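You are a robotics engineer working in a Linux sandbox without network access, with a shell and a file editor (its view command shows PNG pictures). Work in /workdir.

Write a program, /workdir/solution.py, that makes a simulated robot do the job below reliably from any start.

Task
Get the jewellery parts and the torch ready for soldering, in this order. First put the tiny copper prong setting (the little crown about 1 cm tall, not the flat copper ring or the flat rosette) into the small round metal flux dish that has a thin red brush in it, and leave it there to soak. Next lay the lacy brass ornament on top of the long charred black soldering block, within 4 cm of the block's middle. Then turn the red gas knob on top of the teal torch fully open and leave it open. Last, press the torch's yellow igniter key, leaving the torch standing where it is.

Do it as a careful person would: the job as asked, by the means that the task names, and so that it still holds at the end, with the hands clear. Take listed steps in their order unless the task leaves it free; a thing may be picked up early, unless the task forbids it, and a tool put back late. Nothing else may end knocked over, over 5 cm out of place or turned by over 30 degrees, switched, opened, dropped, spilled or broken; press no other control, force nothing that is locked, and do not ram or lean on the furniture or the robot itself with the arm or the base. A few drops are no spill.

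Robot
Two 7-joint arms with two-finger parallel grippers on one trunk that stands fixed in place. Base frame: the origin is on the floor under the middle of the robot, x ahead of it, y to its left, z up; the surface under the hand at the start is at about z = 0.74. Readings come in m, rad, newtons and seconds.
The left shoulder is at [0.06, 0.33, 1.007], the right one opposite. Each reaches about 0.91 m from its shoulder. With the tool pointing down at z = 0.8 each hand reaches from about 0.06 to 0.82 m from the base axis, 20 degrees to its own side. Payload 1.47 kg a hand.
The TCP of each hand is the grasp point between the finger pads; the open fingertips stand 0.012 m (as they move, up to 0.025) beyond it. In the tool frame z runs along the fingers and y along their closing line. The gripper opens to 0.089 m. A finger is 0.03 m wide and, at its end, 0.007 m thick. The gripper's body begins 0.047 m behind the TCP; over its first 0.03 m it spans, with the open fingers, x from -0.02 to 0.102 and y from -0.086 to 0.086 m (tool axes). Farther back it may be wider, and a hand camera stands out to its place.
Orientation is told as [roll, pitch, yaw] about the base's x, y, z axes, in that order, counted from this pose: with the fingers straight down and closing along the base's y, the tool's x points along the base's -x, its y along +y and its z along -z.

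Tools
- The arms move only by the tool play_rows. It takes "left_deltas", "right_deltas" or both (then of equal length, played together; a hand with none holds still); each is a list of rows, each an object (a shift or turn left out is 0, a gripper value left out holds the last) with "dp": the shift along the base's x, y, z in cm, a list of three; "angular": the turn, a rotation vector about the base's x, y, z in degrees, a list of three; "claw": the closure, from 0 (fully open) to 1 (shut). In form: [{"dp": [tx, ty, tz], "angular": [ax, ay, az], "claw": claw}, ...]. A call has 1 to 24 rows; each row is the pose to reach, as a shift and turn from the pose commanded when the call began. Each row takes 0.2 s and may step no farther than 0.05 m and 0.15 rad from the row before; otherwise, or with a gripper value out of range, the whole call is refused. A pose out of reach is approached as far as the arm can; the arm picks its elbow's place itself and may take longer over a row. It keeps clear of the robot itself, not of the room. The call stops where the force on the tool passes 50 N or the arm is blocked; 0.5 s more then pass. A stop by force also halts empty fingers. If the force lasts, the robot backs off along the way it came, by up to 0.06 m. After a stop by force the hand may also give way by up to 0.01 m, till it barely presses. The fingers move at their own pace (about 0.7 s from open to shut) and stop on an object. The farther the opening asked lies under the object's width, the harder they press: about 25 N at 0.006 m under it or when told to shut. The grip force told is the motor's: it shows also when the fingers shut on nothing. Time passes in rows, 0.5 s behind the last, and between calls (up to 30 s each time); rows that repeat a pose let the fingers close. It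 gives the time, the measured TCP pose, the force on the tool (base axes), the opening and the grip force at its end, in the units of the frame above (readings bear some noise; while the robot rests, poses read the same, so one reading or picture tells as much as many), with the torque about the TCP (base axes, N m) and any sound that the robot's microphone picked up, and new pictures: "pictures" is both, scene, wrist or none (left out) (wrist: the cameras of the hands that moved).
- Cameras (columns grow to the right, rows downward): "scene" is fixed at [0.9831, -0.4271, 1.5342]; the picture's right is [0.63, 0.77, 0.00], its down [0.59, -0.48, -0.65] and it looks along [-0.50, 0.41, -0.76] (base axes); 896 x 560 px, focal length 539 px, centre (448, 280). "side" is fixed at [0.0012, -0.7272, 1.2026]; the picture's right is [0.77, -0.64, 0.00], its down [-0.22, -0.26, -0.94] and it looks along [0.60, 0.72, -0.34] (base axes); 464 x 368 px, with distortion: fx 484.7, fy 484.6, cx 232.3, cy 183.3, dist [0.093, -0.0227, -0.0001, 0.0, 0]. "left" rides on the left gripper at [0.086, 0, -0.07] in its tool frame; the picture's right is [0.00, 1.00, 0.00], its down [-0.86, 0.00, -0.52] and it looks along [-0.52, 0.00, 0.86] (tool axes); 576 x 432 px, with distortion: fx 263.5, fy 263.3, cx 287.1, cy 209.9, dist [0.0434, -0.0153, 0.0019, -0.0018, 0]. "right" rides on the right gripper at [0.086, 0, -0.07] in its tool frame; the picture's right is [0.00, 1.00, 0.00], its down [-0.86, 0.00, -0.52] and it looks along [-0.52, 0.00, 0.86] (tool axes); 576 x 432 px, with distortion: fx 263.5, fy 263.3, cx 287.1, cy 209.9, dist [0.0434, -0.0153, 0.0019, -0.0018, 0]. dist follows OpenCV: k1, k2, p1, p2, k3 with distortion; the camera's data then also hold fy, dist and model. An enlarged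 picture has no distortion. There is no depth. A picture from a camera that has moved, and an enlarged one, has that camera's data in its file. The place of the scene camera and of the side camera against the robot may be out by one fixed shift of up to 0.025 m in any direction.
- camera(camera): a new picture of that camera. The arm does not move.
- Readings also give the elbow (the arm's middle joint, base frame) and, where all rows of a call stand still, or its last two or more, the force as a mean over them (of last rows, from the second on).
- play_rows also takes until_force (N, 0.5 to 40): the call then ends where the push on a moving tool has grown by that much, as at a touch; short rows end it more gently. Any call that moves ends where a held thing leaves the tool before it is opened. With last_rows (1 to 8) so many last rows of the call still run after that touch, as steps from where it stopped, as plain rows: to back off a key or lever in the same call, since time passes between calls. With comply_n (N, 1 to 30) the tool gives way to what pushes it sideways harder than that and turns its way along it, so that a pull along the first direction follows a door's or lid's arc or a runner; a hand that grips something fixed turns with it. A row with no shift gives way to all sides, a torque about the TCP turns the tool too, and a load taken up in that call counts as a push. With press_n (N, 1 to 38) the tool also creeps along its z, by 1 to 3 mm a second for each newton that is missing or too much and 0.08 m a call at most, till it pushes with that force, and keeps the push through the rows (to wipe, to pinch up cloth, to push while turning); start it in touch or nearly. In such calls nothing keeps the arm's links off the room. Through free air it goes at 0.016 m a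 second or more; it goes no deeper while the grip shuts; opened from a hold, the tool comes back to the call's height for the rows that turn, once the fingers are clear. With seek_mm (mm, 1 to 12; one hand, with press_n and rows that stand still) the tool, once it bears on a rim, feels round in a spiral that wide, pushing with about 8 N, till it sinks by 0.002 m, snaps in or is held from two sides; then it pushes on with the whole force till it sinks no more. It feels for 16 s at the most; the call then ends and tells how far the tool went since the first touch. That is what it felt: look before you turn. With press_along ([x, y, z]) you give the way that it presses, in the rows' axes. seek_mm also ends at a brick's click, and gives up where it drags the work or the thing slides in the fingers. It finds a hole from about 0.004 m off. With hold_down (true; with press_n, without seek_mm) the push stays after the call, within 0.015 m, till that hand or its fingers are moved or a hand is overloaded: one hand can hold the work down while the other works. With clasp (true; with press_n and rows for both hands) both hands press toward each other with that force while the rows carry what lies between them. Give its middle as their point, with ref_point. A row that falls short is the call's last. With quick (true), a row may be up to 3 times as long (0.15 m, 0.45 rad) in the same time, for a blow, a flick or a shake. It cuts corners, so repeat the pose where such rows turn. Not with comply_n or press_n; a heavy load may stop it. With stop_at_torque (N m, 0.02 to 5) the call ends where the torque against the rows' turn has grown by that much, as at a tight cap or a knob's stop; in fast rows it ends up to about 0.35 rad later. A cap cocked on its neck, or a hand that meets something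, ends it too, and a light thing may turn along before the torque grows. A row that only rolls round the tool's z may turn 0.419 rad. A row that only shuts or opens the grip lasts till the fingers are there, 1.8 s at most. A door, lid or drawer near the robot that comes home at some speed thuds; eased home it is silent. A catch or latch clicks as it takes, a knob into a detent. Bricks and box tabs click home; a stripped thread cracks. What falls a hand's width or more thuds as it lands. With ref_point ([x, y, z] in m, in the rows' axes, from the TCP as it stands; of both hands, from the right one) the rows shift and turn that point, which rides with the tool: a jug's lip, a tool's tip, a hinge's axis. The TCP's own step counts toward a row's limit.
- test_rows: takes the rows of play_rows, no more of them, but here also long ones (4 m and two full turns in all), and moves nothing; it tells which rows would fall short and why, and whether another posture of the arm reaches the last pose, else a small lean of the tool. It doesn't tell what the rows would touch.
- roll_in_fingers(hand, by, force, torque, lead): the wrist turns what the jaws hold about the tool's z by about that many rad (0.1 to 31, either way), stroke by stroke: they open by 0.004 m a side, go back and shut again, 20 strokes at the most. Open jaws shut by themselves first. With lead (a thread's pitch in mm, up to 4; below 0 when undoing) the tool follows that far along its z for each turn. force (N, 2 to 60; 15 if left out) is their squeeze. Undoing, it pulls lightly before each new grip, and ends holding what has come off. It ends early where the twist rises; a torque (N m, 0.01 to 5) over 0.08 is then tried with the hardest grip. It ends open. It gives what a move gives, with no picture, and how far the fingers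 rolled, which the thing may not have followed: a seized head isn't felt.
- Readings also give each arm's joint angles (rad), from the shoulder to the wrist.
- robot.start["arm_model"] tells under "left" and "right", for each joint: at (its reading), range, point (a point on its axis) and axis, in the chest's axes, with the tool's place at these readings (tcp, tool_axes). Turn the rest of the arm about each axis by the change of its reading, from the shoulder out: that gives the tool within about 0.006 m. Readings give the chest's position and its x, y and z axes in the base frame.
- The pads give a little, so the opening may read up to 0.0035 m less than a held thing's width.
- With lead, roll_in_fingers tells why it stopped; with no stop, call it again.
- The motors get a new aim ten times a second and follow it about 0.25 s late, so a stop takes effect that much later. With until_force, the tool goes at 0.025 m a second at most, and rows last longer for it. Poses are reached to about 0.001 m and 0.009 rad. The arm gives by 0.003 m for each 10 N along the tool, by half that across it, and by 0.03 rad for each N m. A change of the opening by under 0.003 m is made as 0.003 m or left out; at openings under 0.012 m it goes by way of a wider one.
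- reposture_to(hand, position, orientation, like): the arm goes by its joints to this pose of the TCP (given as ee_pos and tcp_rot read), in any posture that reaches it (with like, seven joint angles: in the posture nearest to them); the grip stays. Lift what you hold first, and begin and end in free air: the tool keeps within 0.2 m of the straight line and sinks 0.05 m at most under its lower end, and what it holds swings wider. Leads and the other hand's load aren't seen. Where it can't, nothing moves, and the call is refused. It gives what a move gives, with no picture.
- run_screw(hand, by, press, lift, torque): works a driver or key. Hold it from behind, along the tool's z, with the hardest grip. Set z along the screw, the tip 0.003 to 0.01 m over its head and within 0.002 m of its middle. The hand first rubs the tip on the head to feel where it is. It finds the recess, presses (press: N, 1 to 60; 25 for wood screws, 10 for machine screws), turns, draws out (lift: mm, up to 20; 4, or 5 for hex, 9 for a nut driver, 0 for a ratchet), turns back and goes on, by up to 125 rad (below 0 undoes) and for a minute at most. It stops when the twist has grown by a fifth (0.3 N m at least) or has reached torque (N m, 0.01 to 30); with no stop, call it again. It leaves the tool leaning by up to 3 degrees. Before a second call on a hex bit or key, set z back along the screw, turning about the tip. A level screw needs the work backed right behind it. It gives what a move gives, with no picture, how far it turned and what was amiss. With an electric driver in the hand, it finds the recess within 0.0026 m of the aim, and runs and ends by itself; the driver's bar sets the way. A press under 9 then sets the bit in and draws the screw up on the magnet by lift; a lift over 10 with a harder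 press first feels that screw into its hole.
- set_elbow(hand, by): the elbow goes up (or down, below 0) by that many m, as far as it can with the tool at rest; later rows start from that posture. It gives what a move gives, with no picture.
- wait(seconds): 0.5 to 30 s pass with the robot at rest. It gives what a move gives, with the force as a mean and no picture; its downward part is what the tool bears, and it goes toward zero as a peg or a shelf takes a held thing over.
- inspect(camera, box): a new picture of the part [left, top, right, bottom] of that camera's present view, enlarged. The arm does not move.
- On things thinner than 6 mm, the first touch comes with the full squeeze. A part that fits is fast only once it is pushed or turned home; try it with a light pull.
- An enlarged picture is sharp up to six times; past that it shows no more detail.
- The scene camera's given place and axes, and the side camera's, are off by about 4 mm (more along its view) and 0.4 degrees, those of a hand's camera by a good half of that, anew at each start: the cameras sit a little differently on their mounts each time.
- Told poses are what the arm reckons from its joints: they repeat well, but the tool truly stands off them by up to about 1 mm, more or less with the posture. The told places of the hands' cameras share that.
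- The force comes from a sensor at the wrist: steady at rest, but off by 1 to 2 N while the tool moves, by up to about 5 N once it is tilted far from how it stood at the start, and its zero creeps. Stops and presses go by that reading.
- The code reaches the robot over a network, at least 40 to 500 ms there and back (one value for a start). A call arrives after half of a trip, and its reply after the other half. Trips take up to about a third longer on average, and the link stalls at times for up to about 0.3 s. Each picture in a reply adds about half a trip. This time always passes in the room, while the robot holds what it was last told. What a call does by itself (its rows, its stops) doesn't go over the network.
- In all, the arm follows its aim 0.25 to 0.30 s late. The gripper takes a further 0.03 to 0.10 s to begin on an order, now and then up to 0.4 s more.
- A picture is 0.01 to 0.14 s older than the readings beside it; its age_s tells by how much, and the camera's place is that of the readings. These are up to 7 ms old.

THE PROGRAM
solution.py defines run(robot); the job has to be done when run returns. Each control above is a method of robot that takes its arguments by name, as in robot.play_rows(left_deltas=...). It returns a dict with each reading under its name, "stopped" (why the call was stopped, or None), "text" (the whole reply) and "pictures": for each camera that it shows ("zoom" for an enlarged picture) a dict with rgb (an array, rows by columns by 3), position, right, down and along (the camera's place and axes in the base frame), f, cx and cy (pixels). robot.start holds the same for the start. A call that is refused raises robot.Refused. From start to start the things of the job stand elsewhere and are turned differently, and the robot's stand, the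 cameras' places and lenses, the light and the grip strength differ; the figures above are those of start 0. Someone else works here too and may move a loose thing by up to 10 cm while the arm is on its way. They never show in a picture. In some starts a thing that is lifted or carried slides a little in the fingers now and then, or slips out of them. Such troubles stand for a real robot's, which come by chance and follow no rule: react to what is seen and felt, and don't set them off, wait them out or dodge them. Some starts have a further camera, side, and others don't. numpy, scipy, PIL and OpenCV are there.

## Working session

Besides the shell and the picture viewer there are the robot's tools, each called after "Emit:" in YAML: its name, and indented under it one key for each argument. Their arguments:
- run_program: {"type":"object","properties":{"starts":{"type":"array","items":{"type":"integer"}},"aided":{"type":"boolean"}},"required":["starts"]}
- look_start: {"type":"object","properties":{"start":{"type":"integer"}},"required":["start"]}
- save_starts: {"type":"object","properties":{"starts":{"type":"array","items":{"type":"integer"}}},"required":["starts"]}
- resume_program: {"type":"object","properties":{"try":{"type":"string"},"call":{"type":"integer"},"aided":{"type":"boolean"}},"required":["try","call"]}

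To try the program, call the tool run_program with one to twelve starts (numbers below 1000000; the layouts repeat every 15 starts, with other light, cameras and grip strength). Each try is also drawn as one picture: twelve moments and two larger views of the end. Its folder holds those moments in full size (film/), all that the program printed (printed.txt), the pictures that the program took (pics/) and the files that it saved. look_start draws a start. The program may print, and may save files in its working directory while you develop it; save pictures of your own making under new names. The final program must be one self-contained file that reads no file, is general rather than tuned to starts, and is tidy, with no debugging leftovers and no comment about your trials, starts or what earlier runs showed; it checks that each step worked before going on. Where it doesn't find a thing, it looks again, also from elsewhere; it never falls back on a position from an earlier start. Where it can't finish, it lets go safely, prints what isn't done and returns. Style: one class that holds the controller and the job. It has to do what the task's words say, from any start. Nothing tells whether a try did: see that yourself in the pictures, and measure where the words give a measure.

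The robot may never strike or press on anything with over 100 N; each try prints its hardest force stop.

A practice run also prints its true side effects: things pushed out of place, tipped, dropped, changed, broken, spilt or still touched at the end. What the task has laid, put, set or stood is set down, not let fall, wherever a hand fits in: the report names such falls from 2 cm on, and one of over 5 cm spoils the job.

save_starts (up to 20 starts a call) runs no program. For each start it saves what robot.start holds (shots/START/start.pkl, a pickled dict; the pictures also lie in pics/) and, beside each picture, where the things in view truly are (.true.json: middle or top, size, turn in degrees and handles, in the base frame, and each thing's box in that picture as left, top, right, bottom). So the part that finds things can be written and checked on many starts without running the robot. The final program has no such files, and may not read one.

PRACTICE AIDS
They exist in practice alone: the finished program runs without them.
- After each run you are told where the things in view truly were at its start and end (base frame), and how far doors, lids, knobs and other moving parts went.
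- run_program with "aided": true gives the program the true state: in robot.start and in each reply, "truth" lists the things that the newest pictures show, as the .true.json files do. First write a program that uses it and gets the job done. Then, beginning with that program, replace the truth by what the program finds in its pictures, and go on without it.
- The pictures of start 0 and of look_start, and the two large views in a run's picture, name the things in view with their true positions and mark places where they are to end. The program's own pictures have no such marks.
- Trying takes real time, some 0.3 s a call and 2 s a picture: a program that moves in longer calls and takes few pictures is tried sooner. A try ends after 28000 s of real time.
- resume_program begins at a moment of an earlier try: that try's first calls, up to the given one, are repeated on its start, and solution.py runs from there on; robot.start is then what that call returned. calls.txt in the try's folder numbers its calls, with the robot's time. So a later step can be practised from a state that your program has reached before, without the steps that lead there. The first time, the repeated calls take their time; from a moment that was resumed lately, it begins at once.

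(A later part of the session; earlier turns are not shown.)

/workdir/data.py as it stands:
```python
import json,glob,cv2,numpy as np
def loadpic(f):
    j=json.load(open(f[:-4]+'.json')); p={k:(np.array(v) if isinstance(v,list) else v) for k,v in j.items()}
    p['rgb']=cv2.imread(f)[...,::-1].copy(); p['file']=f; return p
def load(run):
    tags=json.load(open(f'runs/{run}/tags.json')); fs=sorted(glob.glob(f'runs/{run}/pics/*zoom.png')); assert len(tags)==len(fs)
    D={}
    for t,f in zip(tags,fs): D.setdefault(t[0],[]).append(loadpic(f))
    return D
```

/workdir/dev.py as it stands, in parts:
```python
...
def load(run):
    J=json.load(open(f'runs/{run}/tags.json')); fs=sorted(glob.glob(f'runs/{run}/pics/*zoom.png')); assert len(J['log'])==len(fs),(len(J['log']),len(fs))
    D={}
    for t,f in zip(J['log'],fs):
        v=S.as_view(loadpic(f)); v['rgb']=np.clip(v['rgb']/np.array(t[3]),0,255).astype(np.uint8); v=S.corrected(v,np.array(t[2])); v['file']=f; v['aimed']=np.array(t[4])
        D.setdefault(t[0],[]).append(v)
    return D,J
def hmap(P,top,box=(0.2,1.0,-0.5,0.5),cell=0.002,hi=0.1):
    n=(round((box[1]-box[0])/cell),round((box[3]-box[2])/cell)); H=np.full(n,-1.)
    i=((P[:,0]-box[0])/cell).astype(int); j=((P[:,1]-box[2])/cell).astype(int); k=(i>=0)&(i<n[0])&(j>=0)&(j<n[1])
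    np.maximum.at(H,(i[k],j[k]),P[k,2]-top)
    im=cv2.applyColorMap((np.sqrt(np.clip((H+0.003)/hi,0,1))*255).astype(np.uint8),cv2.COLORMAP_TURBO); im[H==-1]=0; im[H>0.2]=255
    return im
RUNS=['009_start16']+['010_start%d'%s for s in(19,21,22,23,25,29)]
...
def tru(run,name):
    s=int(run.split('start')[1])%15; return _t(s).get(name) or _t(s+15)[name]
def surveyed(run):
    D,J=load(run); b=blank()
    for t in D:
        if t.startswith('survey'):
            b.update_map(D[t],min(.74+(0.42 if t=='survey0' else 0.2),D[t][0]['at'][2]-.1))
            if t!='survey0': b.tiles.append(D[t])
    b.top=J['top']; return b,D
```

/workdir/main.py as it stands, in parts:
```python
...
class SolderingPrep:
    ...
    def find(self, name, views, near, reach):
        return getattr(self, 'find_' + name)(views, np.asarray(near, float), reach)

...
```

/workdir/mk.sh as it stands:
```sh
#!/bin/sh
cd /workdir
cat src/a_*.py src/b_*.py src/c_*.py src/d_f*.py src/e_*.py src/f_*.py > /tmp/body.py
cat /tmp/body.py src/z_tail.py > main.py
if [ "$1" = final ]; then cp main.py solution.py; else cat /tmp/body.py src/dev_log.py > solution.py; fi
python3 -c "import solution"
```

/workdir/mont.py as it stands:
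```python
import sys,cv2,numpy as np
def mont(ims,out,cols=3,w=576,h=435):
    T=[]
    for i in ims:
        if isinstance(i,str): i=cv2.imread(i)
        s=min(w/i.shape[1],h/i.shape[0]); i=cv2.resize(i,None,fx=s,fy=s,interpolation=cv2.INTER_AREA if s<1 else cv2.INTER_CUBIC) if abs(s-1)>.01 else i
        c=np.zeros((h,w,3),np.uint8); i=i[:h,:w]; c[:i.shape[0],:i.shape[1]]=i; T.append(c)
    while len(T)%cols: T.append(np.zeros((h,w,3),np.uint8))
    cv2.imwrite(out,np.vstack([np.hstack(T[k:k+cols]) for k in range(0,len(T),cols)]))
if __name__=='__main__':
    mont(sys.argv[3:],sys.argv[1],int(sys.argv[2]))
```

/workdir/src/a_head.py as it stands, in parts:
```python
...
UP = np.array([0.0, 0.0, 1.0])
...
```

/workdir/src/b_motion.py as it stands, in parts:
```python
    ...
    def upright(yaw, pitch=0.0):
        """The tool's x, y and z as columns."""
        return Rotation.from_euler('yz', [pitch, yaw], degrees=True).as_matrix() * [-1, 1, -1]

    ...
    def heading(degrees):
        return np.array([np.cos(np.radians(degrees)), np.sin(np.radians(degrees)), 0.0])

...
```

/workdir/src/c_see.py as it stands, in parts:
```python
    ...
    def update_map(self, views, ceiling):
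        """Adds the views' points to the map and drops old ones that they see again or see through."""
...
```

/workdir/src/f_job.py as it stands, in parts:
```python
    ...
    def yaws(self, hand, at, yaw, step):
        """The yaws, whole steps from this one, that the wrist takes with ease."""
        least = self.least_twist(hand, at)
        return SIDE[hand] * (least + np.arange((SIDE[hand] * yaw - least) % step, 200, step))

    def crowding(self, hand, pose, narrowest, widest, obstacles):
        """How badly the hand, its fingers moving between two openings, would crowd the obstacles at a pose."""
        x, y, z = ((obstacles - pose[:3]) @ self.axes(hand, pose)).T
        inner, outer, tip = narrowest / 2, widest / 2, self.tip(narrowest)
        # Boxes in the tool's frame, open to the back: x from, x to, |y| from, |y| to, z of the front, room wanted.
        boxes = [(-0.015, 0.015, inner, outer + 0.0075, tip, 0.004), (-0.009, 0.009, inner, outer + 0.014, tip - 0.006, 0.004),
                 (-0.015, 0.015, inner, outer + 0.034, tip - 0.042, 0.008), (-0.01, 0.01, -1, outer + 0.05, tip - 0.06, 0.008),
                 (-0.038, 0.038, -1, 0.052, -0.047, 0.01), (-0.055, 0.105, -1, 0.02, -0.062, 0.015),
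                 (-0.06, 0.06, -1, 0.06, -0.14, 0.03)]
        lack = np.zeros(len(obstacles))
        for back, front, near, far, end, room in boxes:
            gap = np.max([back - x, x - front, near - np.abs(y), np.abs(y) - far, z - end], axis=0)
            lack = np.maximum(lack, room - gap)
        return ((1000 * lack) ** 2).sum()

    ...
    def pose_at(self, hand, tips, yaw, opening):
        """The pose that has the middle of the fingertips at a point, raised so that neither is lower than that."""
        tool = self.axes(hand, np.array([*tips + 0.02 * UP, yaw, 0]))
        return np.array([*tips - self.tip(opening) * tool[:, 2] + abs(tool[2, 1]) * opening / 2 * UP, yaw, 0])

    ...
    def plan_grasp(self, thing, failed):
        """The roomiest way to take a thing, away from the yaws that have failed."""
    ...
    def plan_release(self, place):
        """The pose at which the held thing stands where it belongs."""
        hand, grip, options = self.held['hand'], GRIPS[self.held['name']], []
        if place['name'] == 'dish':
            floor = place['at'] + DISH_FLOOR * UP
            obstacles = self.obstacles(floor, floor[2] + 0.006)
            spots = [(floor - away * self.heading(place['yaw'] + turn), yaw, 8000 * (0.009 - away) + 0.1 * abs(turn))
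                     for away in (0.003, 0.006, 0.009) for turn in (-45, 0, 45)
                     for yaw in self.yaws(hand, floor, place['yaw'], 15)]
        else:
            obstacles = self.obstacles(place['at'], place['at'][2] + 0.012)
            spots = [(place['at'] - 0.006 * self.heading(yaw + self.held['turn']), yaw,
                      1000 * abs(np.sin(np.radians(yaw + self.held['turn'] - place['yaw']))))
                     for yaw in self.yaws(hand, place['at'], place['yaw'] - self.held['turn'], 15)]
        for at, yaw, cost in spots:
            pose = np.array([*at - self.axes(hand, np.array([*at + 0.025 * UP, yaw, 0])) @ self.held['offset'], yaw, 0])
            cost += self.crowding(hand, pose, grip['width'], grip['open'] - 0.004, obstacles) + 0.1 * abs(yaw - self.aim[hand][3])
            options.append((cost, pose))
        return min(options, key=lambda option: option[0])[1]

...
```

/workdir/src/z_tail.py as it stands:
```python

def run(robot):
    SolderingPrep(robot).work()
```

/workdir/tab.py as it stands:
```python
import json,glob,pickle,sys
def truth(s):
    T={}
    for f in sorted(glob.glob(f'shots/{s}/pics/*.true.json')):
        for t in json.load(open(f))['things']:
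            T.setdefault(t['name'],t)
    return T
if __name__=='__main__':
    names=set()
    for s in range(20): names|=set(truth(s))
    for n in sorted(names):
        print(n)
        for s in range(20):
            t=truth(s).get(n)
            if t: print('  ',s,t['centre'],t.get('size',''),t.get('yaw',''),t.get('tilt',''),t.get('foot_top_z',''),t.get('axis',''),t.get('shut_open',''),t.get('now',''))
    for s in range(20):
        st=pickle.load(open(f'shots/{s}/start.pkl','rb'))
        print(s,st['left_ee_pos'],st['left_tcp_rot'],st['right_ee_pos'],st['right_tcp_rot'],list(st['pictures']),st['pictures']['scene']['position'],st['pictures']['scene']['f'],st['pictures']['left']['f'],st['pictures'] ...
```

View /workdir/v/a.png

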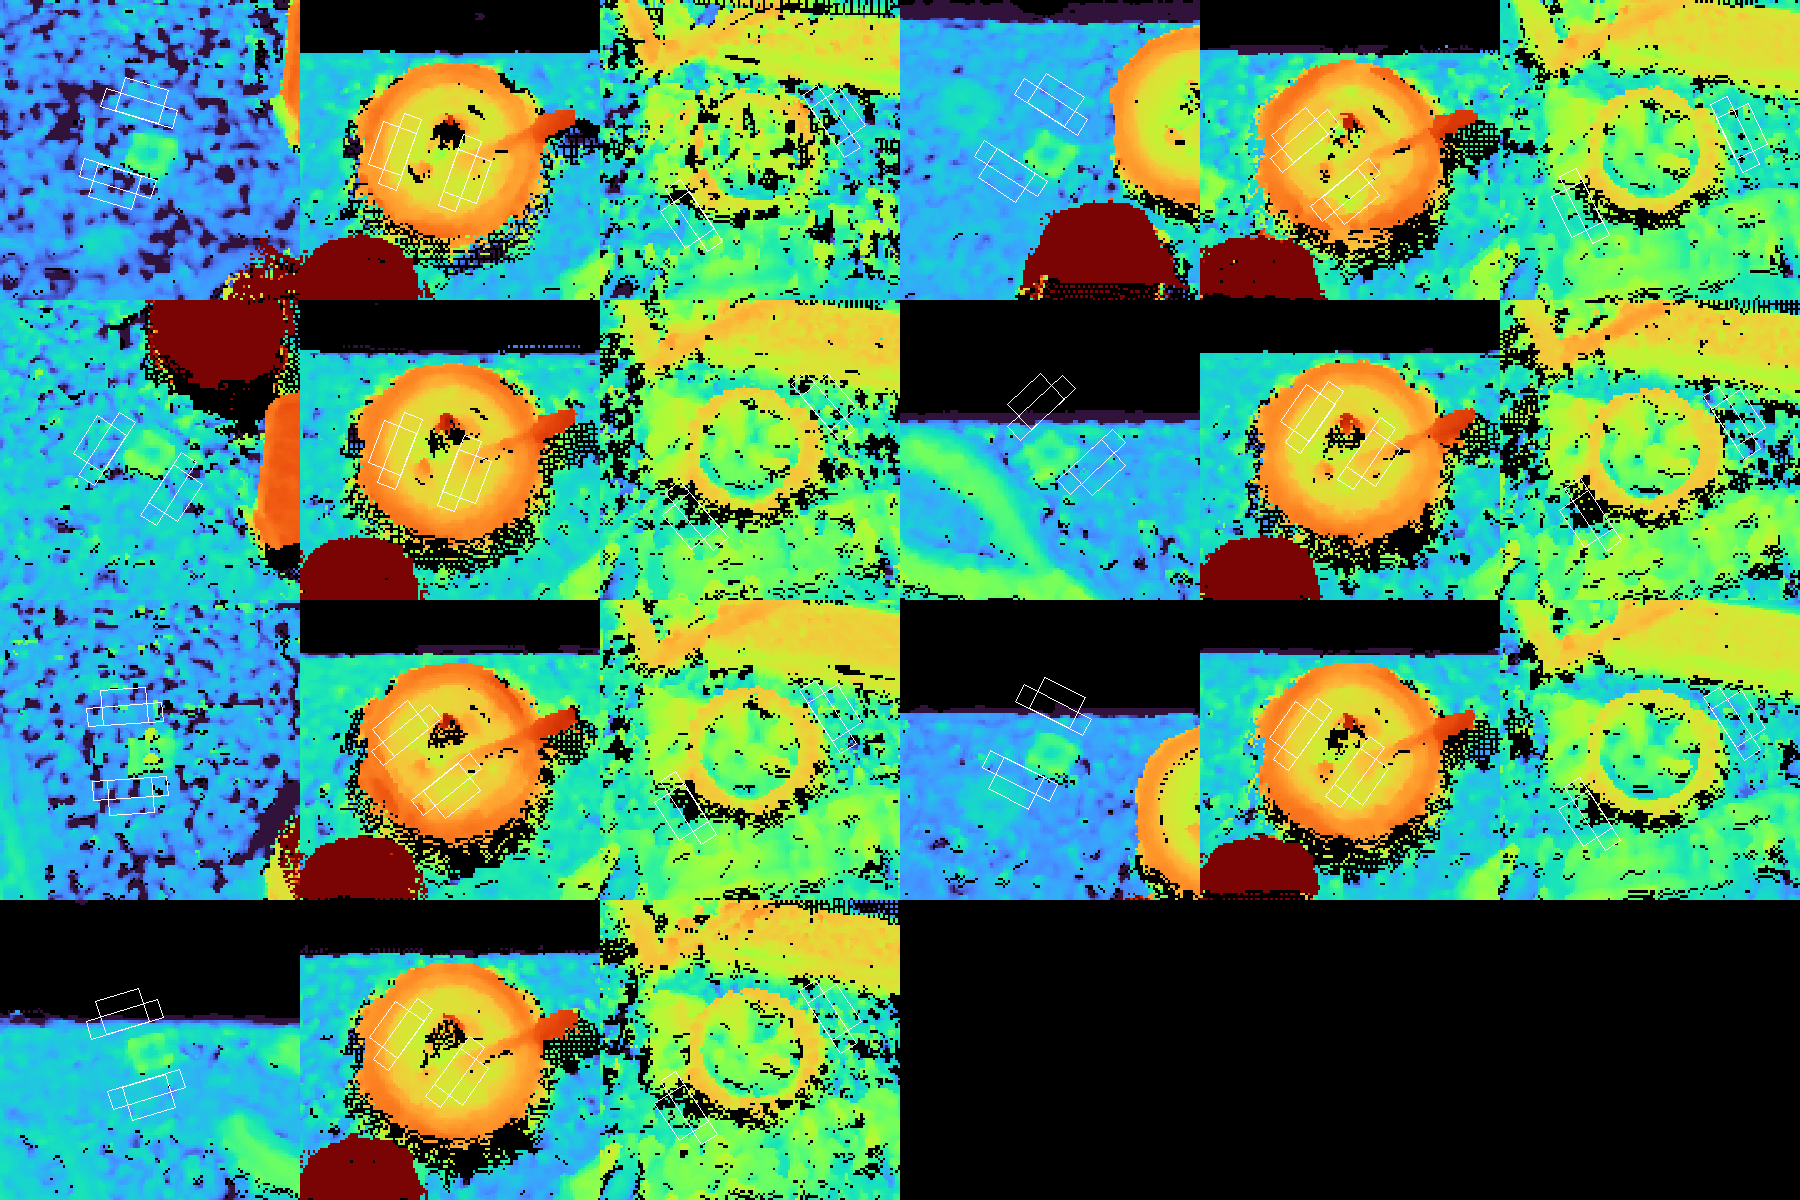

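```bash
cd /workdir && python3 - <<'E'
s=open('src/f_job.py').read()
s=s.replace("""                 (-0.06, 0.06, -1, 0.06, -0.14, 0.03)]""","""                 (-0.045, 0.045, -1, 0.045, -0.14, 0.015), (-0.07, 0.07, -1, 0.07, -0.19, 0.03)]""")
s=s.replace("""            lack = np.maximum(lack, room - gap)
        return ((1000 * lack) ** 2).sum()""","""            lack = np.maximum(lack, 1 - gap / room)
        return 16 * (lack ** 3).sum()""")
s=s.replace("""            obstacles = self.obstacles(floor, floor[2] + 0.006)
""","""            # Glare spoils the map inside the dish, so its sloping wall and the brush are put in by their measures.
            wall = [floor + radius * self.heading(yaw) + (radius - 0.018) * UP
                    for radius in (0.022, 0.027, 0.032) for yaw in range(0, 360, 12)]
            brush = [floor + radius * self.heading(place['yaw']) + (0.003 + radius / 2) * UP
                     for radius in np.linspace(0, 0.05, 150)]
            obstacles = np.vstack([self.obstacles(floor, floor[2] + 0.006, 0.04), wall, brush])
""")
s=s.replace("8000 * (0.009 - away) + 0.1 * abs(turn))","60000 * (0.009 - away) + abs(turn))").replace("for turn in (-45, 0, 45)","for turn in (-30, 0, 30)")
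open('src/f_job.py','w').write(s)
E
./mk.sh; cat >> t7.py <<'E'
ims=[]
for r in (RUNS[0],RUNS[4],RUNS[1]):
    b,D=surveyed(r); c=np.array(tru(r,'copper prong setting')['centre']); c[2]=b.top
    b.update_map(D['setting'],0.9); x=b.find('setting',D['setting'],c,0.04)[0]; x.update(name='setting',hand='right'); at=x['at']
    O=b.obstacles(at,at[2]+.004,.011)
    for yaw in b.yaws('right',at,x['yaw'],90):
        print(r,round(yaw),[round(b.crowding('right',b.pose_at('right',at+o*b.heading(yaw)+[0,0,.0025],yaw,.011),.011,.022,O)) for o in(-.009,0,.009)])
    im=hmap(b.points,at[2],(at[0]-.15,at[0]+.15,at[1]-.15,at[1]+.15),0.002,0.2); im=cv2.resize(im,None,fx=4,fy=4,interpolation=cv2.INTER_NEAREST)
    pose=b.plan_grasp(x,[]); R=b.upright(pose[3])
    for x0,x1,y in((-.015,.015,.045),(-.01,.01,.061),(-.038,.038,.052),(-.055,.105,.02)):
        q=np.array([[x0,-y,0],[x0,y,0],[x1,y,0],[x1,-y,0]])@R.T+pose[:3]
        cv2.polylines(im,[((q-at)[:,1::-1]*2000+300).astype(np.int32)],True,(255,255,255),1)
    ims.append(im)
mont(ims,'v/b.png',3,600,600)
E
timeout 500 python3 t7.py
```

```text
009_start16 setting [ 4.40e-01 -1.00e-02  7.71e-01 -1.70e+01  0.00e+00] 169 0.0
    dish [ 2.9000e-01  6.3000e-02  7.8400e-01 -8.0011e+01  0.0000e+00] 100 5517
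009_start16 ornament [   0.662   -0.248    0.769 -145.636    0.   ] 6047 0.2
010_start19 setting [ 3.99e-01 -3.00e-03  7.68e-01 -1.23e+02  0.00e+00] 465 0.0
    dish [ 3.9300e-01  5.3000e-02  7.8100e-01 -6.5158e+01  0.0000e+00] 100 6072
010_start19 ornament [   0.763   -0.248    0.767 -147.118    0.   ] 6888 0.2
010_start21 setting [ 4.64e-01 -7.00e-03  7.67e-01 -3.30e+01  0.00e+00] 1493 0.0
    dish [ 3.4400e-01  5.3000e-02  7.8000e-01 -6.5901e+01  0.0000e+00] 99 3973
010_start21 ornament [   0.711   -0.249    0.765 -139.406    0.   ] 7893 0.2
010_start22 setting [  0.304  -0.088   0.769 -47.      0.   ] 266 0.0
    dish [ 3.3600e-01  6.4000e-02  7.8200e-01 -7.9814e+01  0.0000e+00] 100 8328
010_start22 ornament [   0.71    -0.246    0.766 -146.441    0.   ] 6246 0.2
010_start23 setting [ 0.573 -0.034  0.766  4.     0.   ] 492 0.0
    dish [ 3.9100e-01  5.6000e-02  7.7900e-01 -6.5965e+01  0.0000e+00] 99 6411
010_start23 ornament [   0.76    -0.248    0.764 -146.976    0.   ] 7477 0.2
010_start25 setting [ 3.13e-01  4.20e-02  7.69e-01 -1.17e+02  0.00e+00] 110 0.0
    dish [  0.343   0.108   0.782 -65.756   0.   ] 99 4413
010_start25 ornament [   0.712   -0.194    0.767 -139.474    0.   ] 4890 0.2
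010_start29 setting [  0.362  -0.258   0.768 -73.      0.   ] 5 0.0
    dish [ 3.9000e-01  6.0000e-03  7.8100e-01 -6.5932e+01  0.0000e+00] 99 2867
010_start29 ornament [   0.759   -0.299    0.764 -146.74     0.   ] 7617 0.2
009_start16 -17 [169, 506, 829]
009_start16 -107 [323, 288, 288]
010_start23 4 [988, 572, 601]
010_start23 -86 [1547, 766, 536]
010_start23 -176 [601, 572, 988]
010_start19 -33 [1877, 6460, 19903]
010_start19 -123 [6011, 1007, 465]
```

View /workdir/v/b.png

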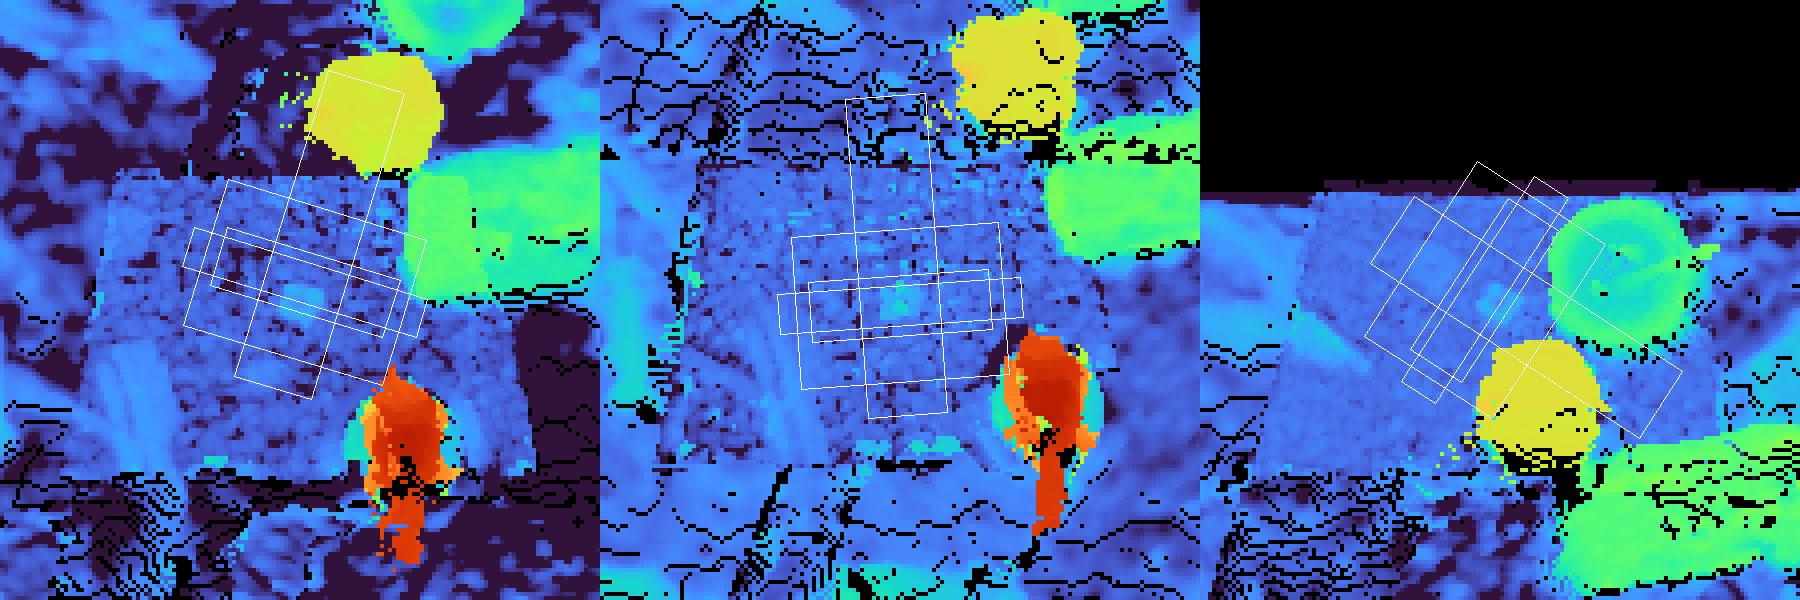

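Emit:
run_program:
  starts: [0]

```text
start 0: the program ran to its end; ended at 363 s after 212 calls; force stops 0; side effects: none; picture: runs/011_start0/film.png
truly, at the start (base frame, m): copper prong setting middle [0.363, -0.105, 0.744], turned -175.0 degrees; flux dish middle [0.39, 0.064, 0.755], turned -90.0 degrees; brass filigree ornament middle [0.753, -0.26, 0.749], turned -98.0 degrees; charred soldering block middle [0.486, 0.218, 0.761], turned -90.0 degrees; torch gas knob middle [0.62, 0.04, 0.901], turned to 0.0 degrees (shut 0.0, open 120.0); torch igniter key middle [0.593, 0.04, 0.871], slid to -0.0 (shut 0.0, open 0.005); flux brush middle [0.387, 0.086, 0.768], turned -91.0 degrees; round wooden block middle [0.453, 0.025, 0.781], turned -90.0 degrees; butane torch middle [0.635, 0.04, 0.818], turned -90.0 degrees; sooted clay tile middle [0.439, 0.224, 0.744], turned -90.0 degrees; broken black tile middle [0.537, 0.248, 0.744], turned -90.0 degrees; copper halo ring middle [0.385, -0.028, 0.741], turned -90.0 degrees; steel binding wire middle [0.441, -0.06, 0.74], turned -90.0 degrees; chain nose pliers handle middle [0.384, -0.117, 0.745], turned to 0.0 degrees (shut 0.0, open 35.0); chain nose pliers middle [0.412, -0.116, 0.745], turned -90.0 degrees; tiny copper rosette middle [0.585, -0.031, 0.741], turned -90.0 degrees
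truly, at the end (base frame, m): copper prong setting middle [0.391, 0.056, 0.759], turned -170.0 degrees; flux dish middle [0.39, 0.065, 0.755], turned -90.0 degrees; brass filigree ornament middle [0.49, 0.22, 0.782], turned -101.0 degrees; charred soldering block middle [0.486, 0.218, 0.761], turned -90.0 degrees; torch gas knob middle [0.623, 0.039, 0.901], turned to 118.7 degrees (shut 0.0, open 120.0); torch igniter key middle [0.596, 0.035, 0.871], slid to -0.0 (shut 0.0, open 0.005); phone middle [0.483, -0.481, 0.794], turned -132.0 degrees; small plastic disc middle [0.41, -0.409, 0.742], turned -90.0 degrees; phone stand middle [0.46, -0.458, 0.77], turned -132.0 degrees; brass shanked ball burr middle [0.429, -0.337, 0.742], turned -90.0 degrees; rusty chasing punch middle [0.444, -0.292, 0.746], turned -90.0 degrees; fine copper wire middle [0.449, -0.292, 0.74], turned -90.0 degrees
truly, parts that move: torch gas knob turns from 0 (shut) to 120 (open) degrees: 0 at the start, 0 to 118.7 on the way, 118.7 at the end; torch igniter key slides from 0 (shut) to 5 (open) mm: -0 at the start, -0 to 5 on the way, -0 at the end; chain nose pliers handle turns from 0 (shut) to 35 (open) degrees: 0 at the start, 0 to 0 on the way, 0 at the end; soldering tweezers leaf turns from 0 (shut) to 2 (open) degrees: -0 at the start, -0 to -0 on the way, -0 at the end; blue lined tool drawer slides from 0 (shut) to 330 (open) mm: 0 at the start, 0 to 0 on the way, 0 at the end
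  125 c68 L dish r 0.98 [0.389  0.0655 0.7377] 99
  133 c76 L setting r 0.78 [ 0.3618 -0.104   0.7417] 6
  146 c80 lower [  0.361  -0.095   0.769 -84.      0.   ] over -0.0039 touch F -0.4
  148 c82 grip 0.003 -> 0.0112
  160 c88 lower [  0.389   0.065   0.778 -80.576   0.   ] over 0.0060 touch F 3.0
  180 c101 L dish l 0.93 [0.3905 0.0645 0.7377] 104
  187 c109 L setting l 0.72 [0.3922 0.0554 0.7537] 10
  206 c119 L block r 0.80 [0.4915 0.2184 0.7728] 100
  216 c127 L ornament r 0.96 [ 0.754  -0.251   0.7377] -102
  232 c132 lower [   0.759   -0.248    0.766 -146.641    0.   ] over -0.0002  F -0.1
  234 c133 grip 0.032 -> 0.0488
  248 c138 lower [   0.494    0.229    0.801 -125.432    0.   ] over 0.0020 touch F 0.0
  270 c151 L block l 0.62 [0.4911 0.2193 0.77  ] 98
  277 c159 L ornament l 0.98 [0.4932 0.2269 0.7677] -103
  287 c167 L torch l 0.86 [0.6205 0.0395 0.7397] 180 open=1
  295 c171 lower [0.62  0.039 0.923 0.    0.   ] over 0.0001  F 0.3
  297 c172 grip 0.016 -> 0.0216
  315 c183 L torch l 0.93 [0.622  0.038  0.7377] -172 open=119
  322 c191 L torch l 0.94 [0.622  0.038  0.7377] -172 open=120
  338 c197 ['heard: click'] w 0.0477
  354 c208 L torch l 0.87 [0.624  0.0385 0.7377] -171 open=119
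```

View /workdir/runs/011_start0/film.png

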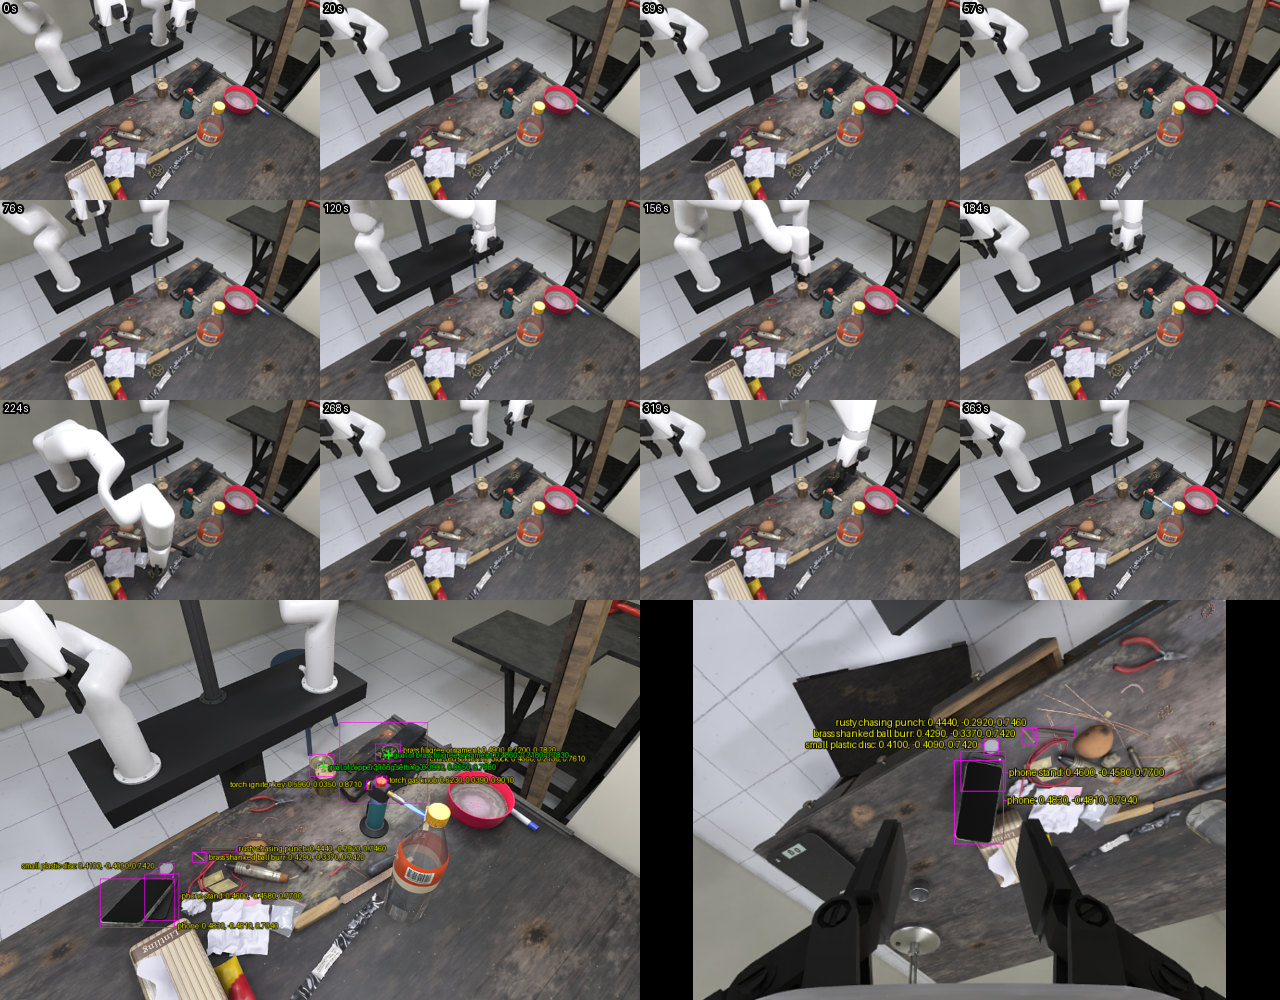

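```bash
cd /workdir && cp main.py main_v1.py && python3 - <<'E'
from dev import *
D,J=load('011_start0'); print(list(D))
mont([D[t][0]['rgb'][...,::-1].copy() for t in list(D)[7:]],'v/b.png',5,384,290)
E
```

```text
['survey0', 'calleft', 'survey7', 'survey11', 'calright', 'survey18', 'survey22', 'dish26', 'setting30', 'hoversetting34', 'hoverdish35', 'dish36', 'setting40', 'block44', 'ornament48', 'hoverornament52', 'block53', 'ornament57', 'torch61', 'hovertorch65', 'torch66', 'torch70', 'hovertorch74', 'torch75']
```

View /workdir/v/b.png

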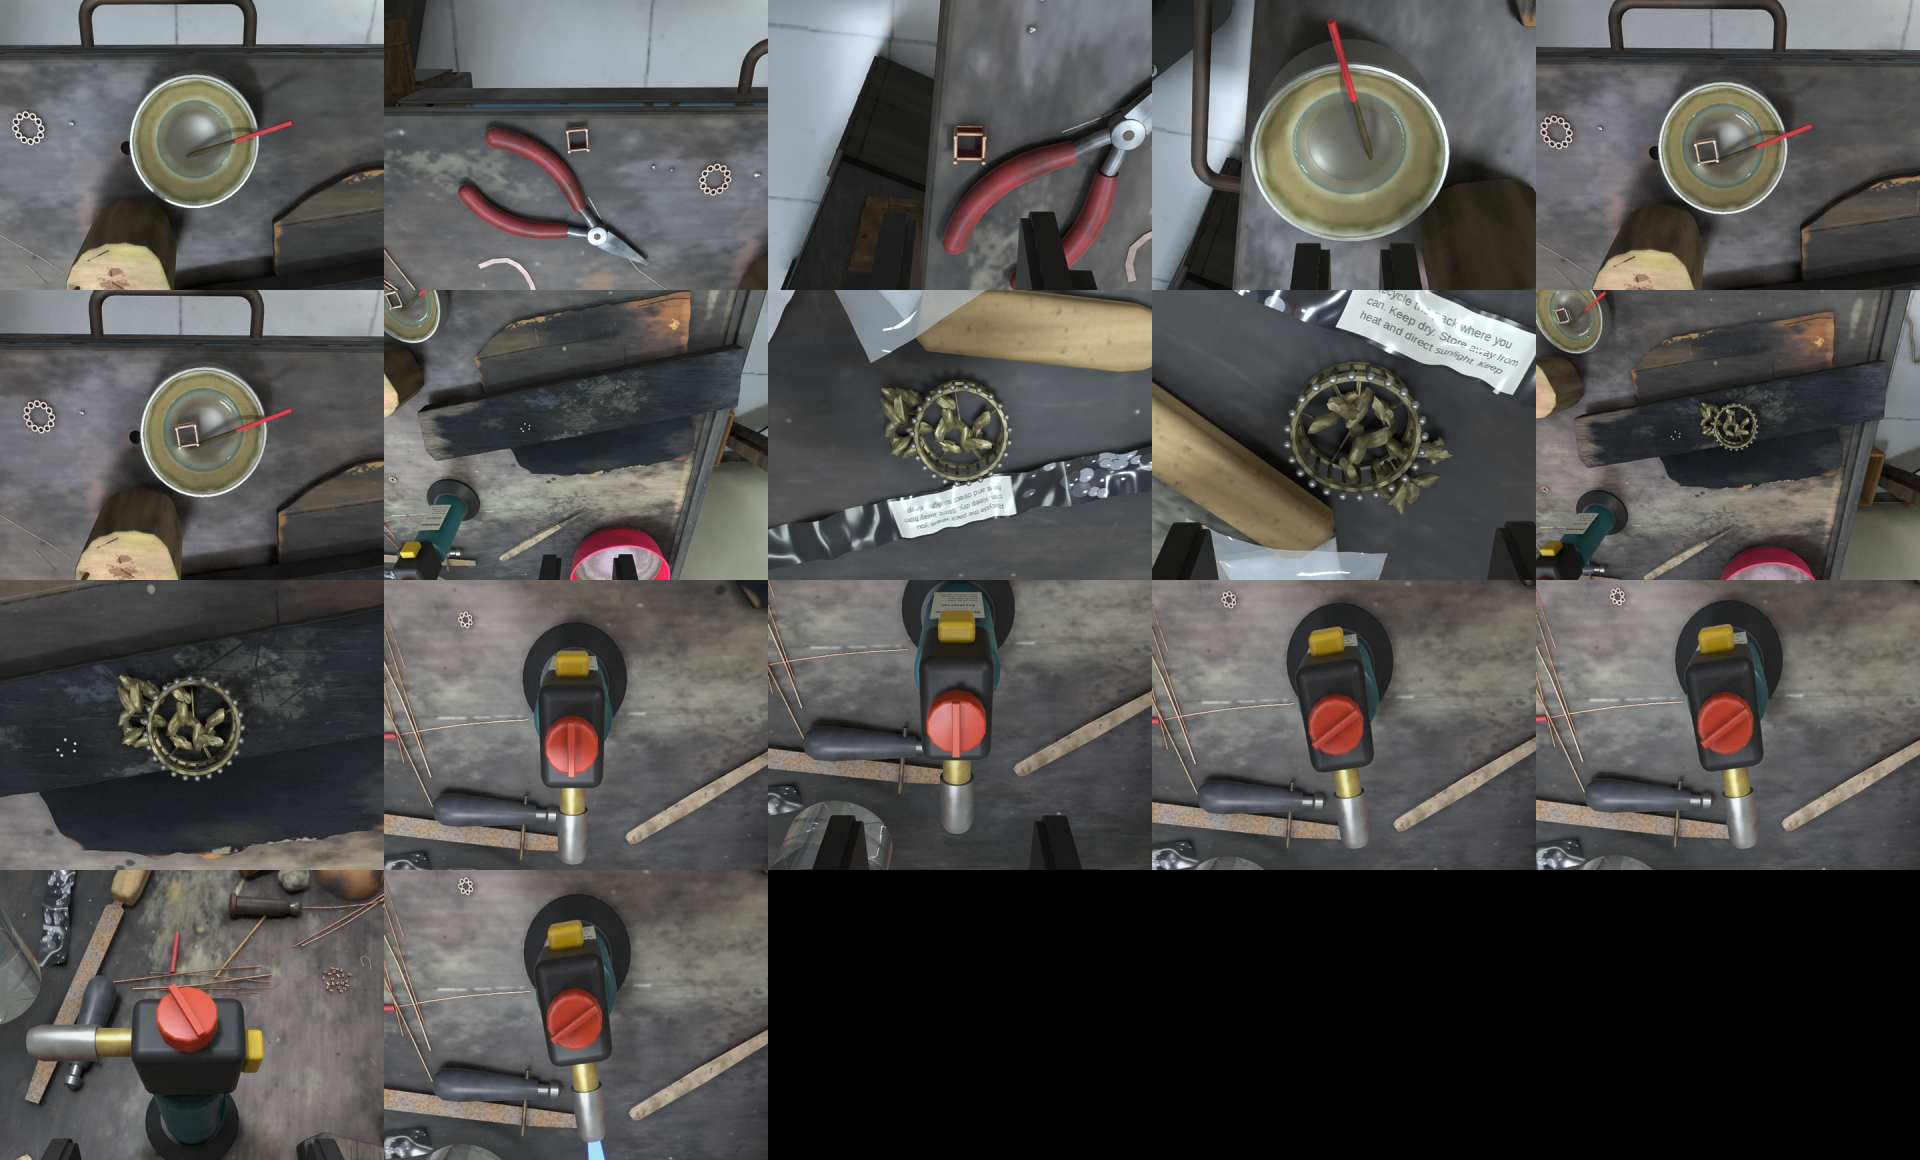

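```bash
cd /workdir && ls && wc -l src/*.py && cat src/a_head.py src/b_motion.py
```

```text
base.py
data.py
dev.py
main.py
main_v1.py
mk.sh
mont.py
pics
runs
shots
solution.py
src
start0
t1.py
t2.py
t3.py
t4.py
t5.py
t6.py
t7.py
tab.py
v
vis.py
   49 src/a_head.py
  121 src/b_motion.py
  181 src/c_see.py
  222 src/d_find.py
   29 src/dev_collect.py
   36 src/dev_log.py
   64 src/e_search.py
  242 src/f_job.py
    3 src/z_tail.py
  947 total
"""Gets the jewellery parts and the torch ready for soldering.

The hand cameras map the bench by stereo from shifted poses. Each thing is then found by its shape and
colour, measured again from close by, handled by touch, and looked at once more to check the step.
"""
import itertools

import cv2
import numpy as np
from scipy import ndimage
from scipy.optimize import least_squares
from scipy.spatial.transform import Rotation

# A pose is [x, y, z, yaw, pitch] in m and degrees. A view is a dict: rgb, at, axes (rows: right, down, along), K.
SIDE = {'left': 1, 'right': -1}
SHOULDER = np.array([0.06, 0.33, 1.007])
FULL_OPEN = 0.0889
FREE_RAY = 12.0  # degrees from the tool's z to the middle of what a hand camera sees past the fingers
UP = np.array([0.0, 0.0, 1.0])
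KNOB_HEIGHT = 0.163  # of the middle of the gas knob over the foot of the torch
KNOB_TRAVEL = 120.0  # degrees, anticlockwise from above
DISH_FLOOR = 0.015
TILES = ((0.36, 12), (0.64, 20))  # how far ahead a survey tile lies, and how far its view leans

# For a close look at each thing: the height aimed at, the camera's distance and half the width taken in.
CLOSE_LOOK = {'setting': (0.0, 0.27, 0.11), 'dish': (0.015, 0.27, 0.11), 'ornament': (0.01, 0.25, 0.1),
              'block': (0.0, 0.36, 0.23), 'torch': (KNOB_HEIGHT, 0.2, 0.08)}
# For each thing carried: its width, the openings to come down and to hold with, the fingertips' height over its
# underside, the radius of the part gripped, and the step in degrees between the ways it can be gripped.
GRIPS = {'setting': {'width': 0.011, 'open': 0.022, 'hold': 0.003, 'tips': 0.0025, 'radius': 0.011, 'step': 90},
         'ornament': {'width': 0.049, 'open': 0.059, 'hold': 0.032, 'tips': 0.005, 'radius': 0.028, 'step': 7.5}}


class SolderingPrep:
    def __init__(self, robot):
        self.robot = robot
        self.now = robot.start
        self.aim = {hand: np.array([*self.now[hand + '_ee_pos'], *np.degrees(self.now[hand + '_tcp_rot'])[:0:-1]])
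                    for hand in SIDE}
        self.tool = {hand: self.measured(hand)[1] for hand in SIDE}
        self.mount = {hand: self.camera_mount(hand) for hand in SIDE}
        self.fix = {hand: np.zeros(6) for hand in SIDE}
        self.white = {hand: np.ones(3) for hand in SIDE}
        self.top = 0.74
        self.points = np.empty((0, 3))
        self.places = {}
        self.held = None
        self.tumbled = False

    # ---------------------------------------------------------------- moving

    @staticmethod
    def upright(yaw, pitch=0.0):
        """The tool's x, y and z as columns."""
        return Rotation.from_euler('yz', [pitch, yaw], degrees=True).as_matrix() * [-1, 1, -1]

    def axes(self, hand, pose):
        """The tool's axes at a pose, leant away from the shoulder as far as the arm needs to reach it."""
        tool = self.upright(*pose[3:])
        out = pose[:3] - SHOULDER * [1, SIDE[hand], 1]
        leans = np.radians(np.arange(-60, 60, 0.1))
        wrist = np.hypot(np.hypot(*out[:2]) - 0.247 * np.sin(leans) - 0.076 * np.cos(leans),
                         out[2] + 0.247 * np.cos(leans) - 0.076 * np.sin(leans))
        out = np.array([*out[:2], 0]) / np.hypot(*out[:2])
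        extra = leans[np.maximum(wrist, 0.638).argmin()] - np.arcsin(tool[:, 2] @ out)
        return Rotation.from_rotvec(max(0.0, extra) * np.cross(out, UP)).as_matrix() @ tool

    @staticmethod
    def heading(degrees):
        return np.array([np.cos(np.radians(degrees)), np.sin(np.radians(degrees)), 0.0])

    @staticmethod
    def tip(opening):
        """How far the fingertips stand beyond the TCP."""
        return np.sqrt(0.055 ** 2 - (opening / 2 - 0.009) ** 2) - 0.030

    @staticmethod
    def least_twist(hand, at):
        """The yaw, counted to the hand's own side, at which its last joint is nearly at its end."""
        return np.degrees(np.arctan2(SIDE[hand] * at[1] - SHOULDER[1], at[0] - SHOULDER[0])) + 10

    def easy_yaw(self, hand, at):
        return SIDE[hand] * max(0.0, self.least_twist(hand, at))

    def measured(self, hand):
        turn = Rotation.from_euler('xyz', self.now[hand + '_tcp_rot']).as_matrix()
        return np.array(self.now[hand + '_ee_pos']), turn * [-1, 1, -1]

    def width(self, hand):
        return self.now[hand + '_grip_width']

    def play(self, hand, poses, opening=None, **options):
        """Plays one row for each pose and tells whether the last one was reached."""
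        poses = np.array([self.aim[hand], *poses])
        tools = np.array([self.tool[hand]] + [self.axes(hand, pose) for pose in poses[1:]])
        turns = Rotation.from_matrix(tools @ tools[0].T).as_rotvec(degrees=True)
        claw = {} if opening is None else {'claw': float(np.clip(1 - opening / FULL_OPEN, 0, 1))}
        rows = [{'dp': (100 * (pose - poses[0])[:3]).tolist(), 'angular': turn.tolist(), **claw}
                for pose, turn in zip(poses[1:], turns[1:])]
        self.now = self.robot.play_rows(**{hand + '_deltas': rows}, **options)
        at, tool = self.measured(hand)
        apart, askew = np.linalg.norm(poses[:, :3] - at, axis=1), Rotation.from_matrix(tools @ tool.T).magnitude()
        reached = not self.now['stopped'] and apart[-1] < 0.006 and askew[-1] < 0.05
        row = -1 if reached else np.argmin(apart + 0.1 * askew)
        self.aim[hand] = np.array([*((poses[row, :3] + at) / 2 if reached else at), *poses[row, 3:]])
        self.tool[hand] = tools[row] if askew[row] < 0.02 else tool
        return reached

    def move(self, hand, *poses, opening=None, step=0.03, **options):
        """Goes straight from pose to pose and tells whether the last one was reached."""
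        rows, last = [], self.aim[hand]
        for pose in np.array(poses, float):
            span = max(np.linalg.norm(pose[:3] - last[:3]) / step, np.linalg.norm(pose[3:] - last[3:]) / 6)
            if span > 0.05:
                rows += list(np.linspace(last, pose, int(np.ceil(span)) + 1)[1:])
                last = pose
        rows = rows or [np.array(poses[-1], float)]
        for first in range(0, len(rows), 24):
            if not self.play(hand, rows[first:first + 24], opening, **options):
                return False
        return True

    def shifted(self, hand, shift):
        return self.aim[hand] + [*shift, 0, 0]

    def grip(self, hand, opening):
        self.play(hand, [self.aim[hand]] * 3, opening)
        return self.width(hand)

    def peaks(self, cell, lowest):
        """The map's highest point in each cell, where it lies over a height."""
        high = self.points[self.points[:, 2] > lowest]
        high = high[np.argsort(-high[:, 2])]
        return high[np.unique(np.round(high[:, :2] / cell) @ [10000, 1], return_index=True)[1]]

    def safe_height(self, places):
        """The lowest TCP height at which an upright hand, turned any way, clears all that the map holds."""
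        high, places = self.peaks(0.01, self.top + 0.01), np.asarray(places)
        apart = np.linalg.norm(places[..., None, :2] - high[:, :2], axis=-1)
        above = np.interp(apart, [0.06, 0.085, 0.125, 0.14, 0.17, 0.18], [0.05, 0.0, -0.02, -0.1, -0.1, -1])
        return (high[:, 2] + above).max(axis=-1, initial=self.top + 0.06)

    def travel(self, hand, goal, opening=None):
        """Goes up as far as needed, across by a low and short way, and down to the goal."""
        start, goal = self.aim[hand], np.array(goal, float)
        length = np.linalg.norm(goal[:2] - start[:2])
        bends = itertools.product((0, -0.08, 0.08, -0.16, 0.16), repeat=2) if length > 0.15 else [(0, 0)]
        routes = []
        for bend in bends:
            via = (start + goal) / 2 + [*bend, 0, 0, 0]
            way = np.vstack([np.linspace(start, via, 16), np.linspace(via, goal, 16)])
            height = max(self.safe_height(way).max(), min(start[2], goal[2]))
            if via[0] > min(start[0], goal[0], 0.3) - 0.001:
                routes.append((height + 0.2 * np.linalg.norm(np.diff(way[:, :2], axis=0), axis=1).sum(), height, via))
        _, height, via = min(routes, key=lambda route: route[0])
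        across = np.array([start, via, goal])
        across[:, 2] = np.maximum(across[:, 2], height)
        return self.move(hand, *across, goal, opening=opening)

    def park(self, hand):
        at = [0.3, SIDE[hand] * 0.42, self.top + 0.4]
        self.move(hand, self.shifted(hand, UP * max(0.0, self.top + 0.25 - self.aim[hand][2])))
        self.travel(hand, [*at, self.easy_yaw(hand, at), 0])

    def take_turn(self, hand):
        """Gets the other hand out of this one's way."""
        other = 'left' if hand == 'right' else 'right'
        if SIDE[other] * self.aim[other][1] < 0.41 or self.aim[other][0] > 0.31:
            self.park(other)
```

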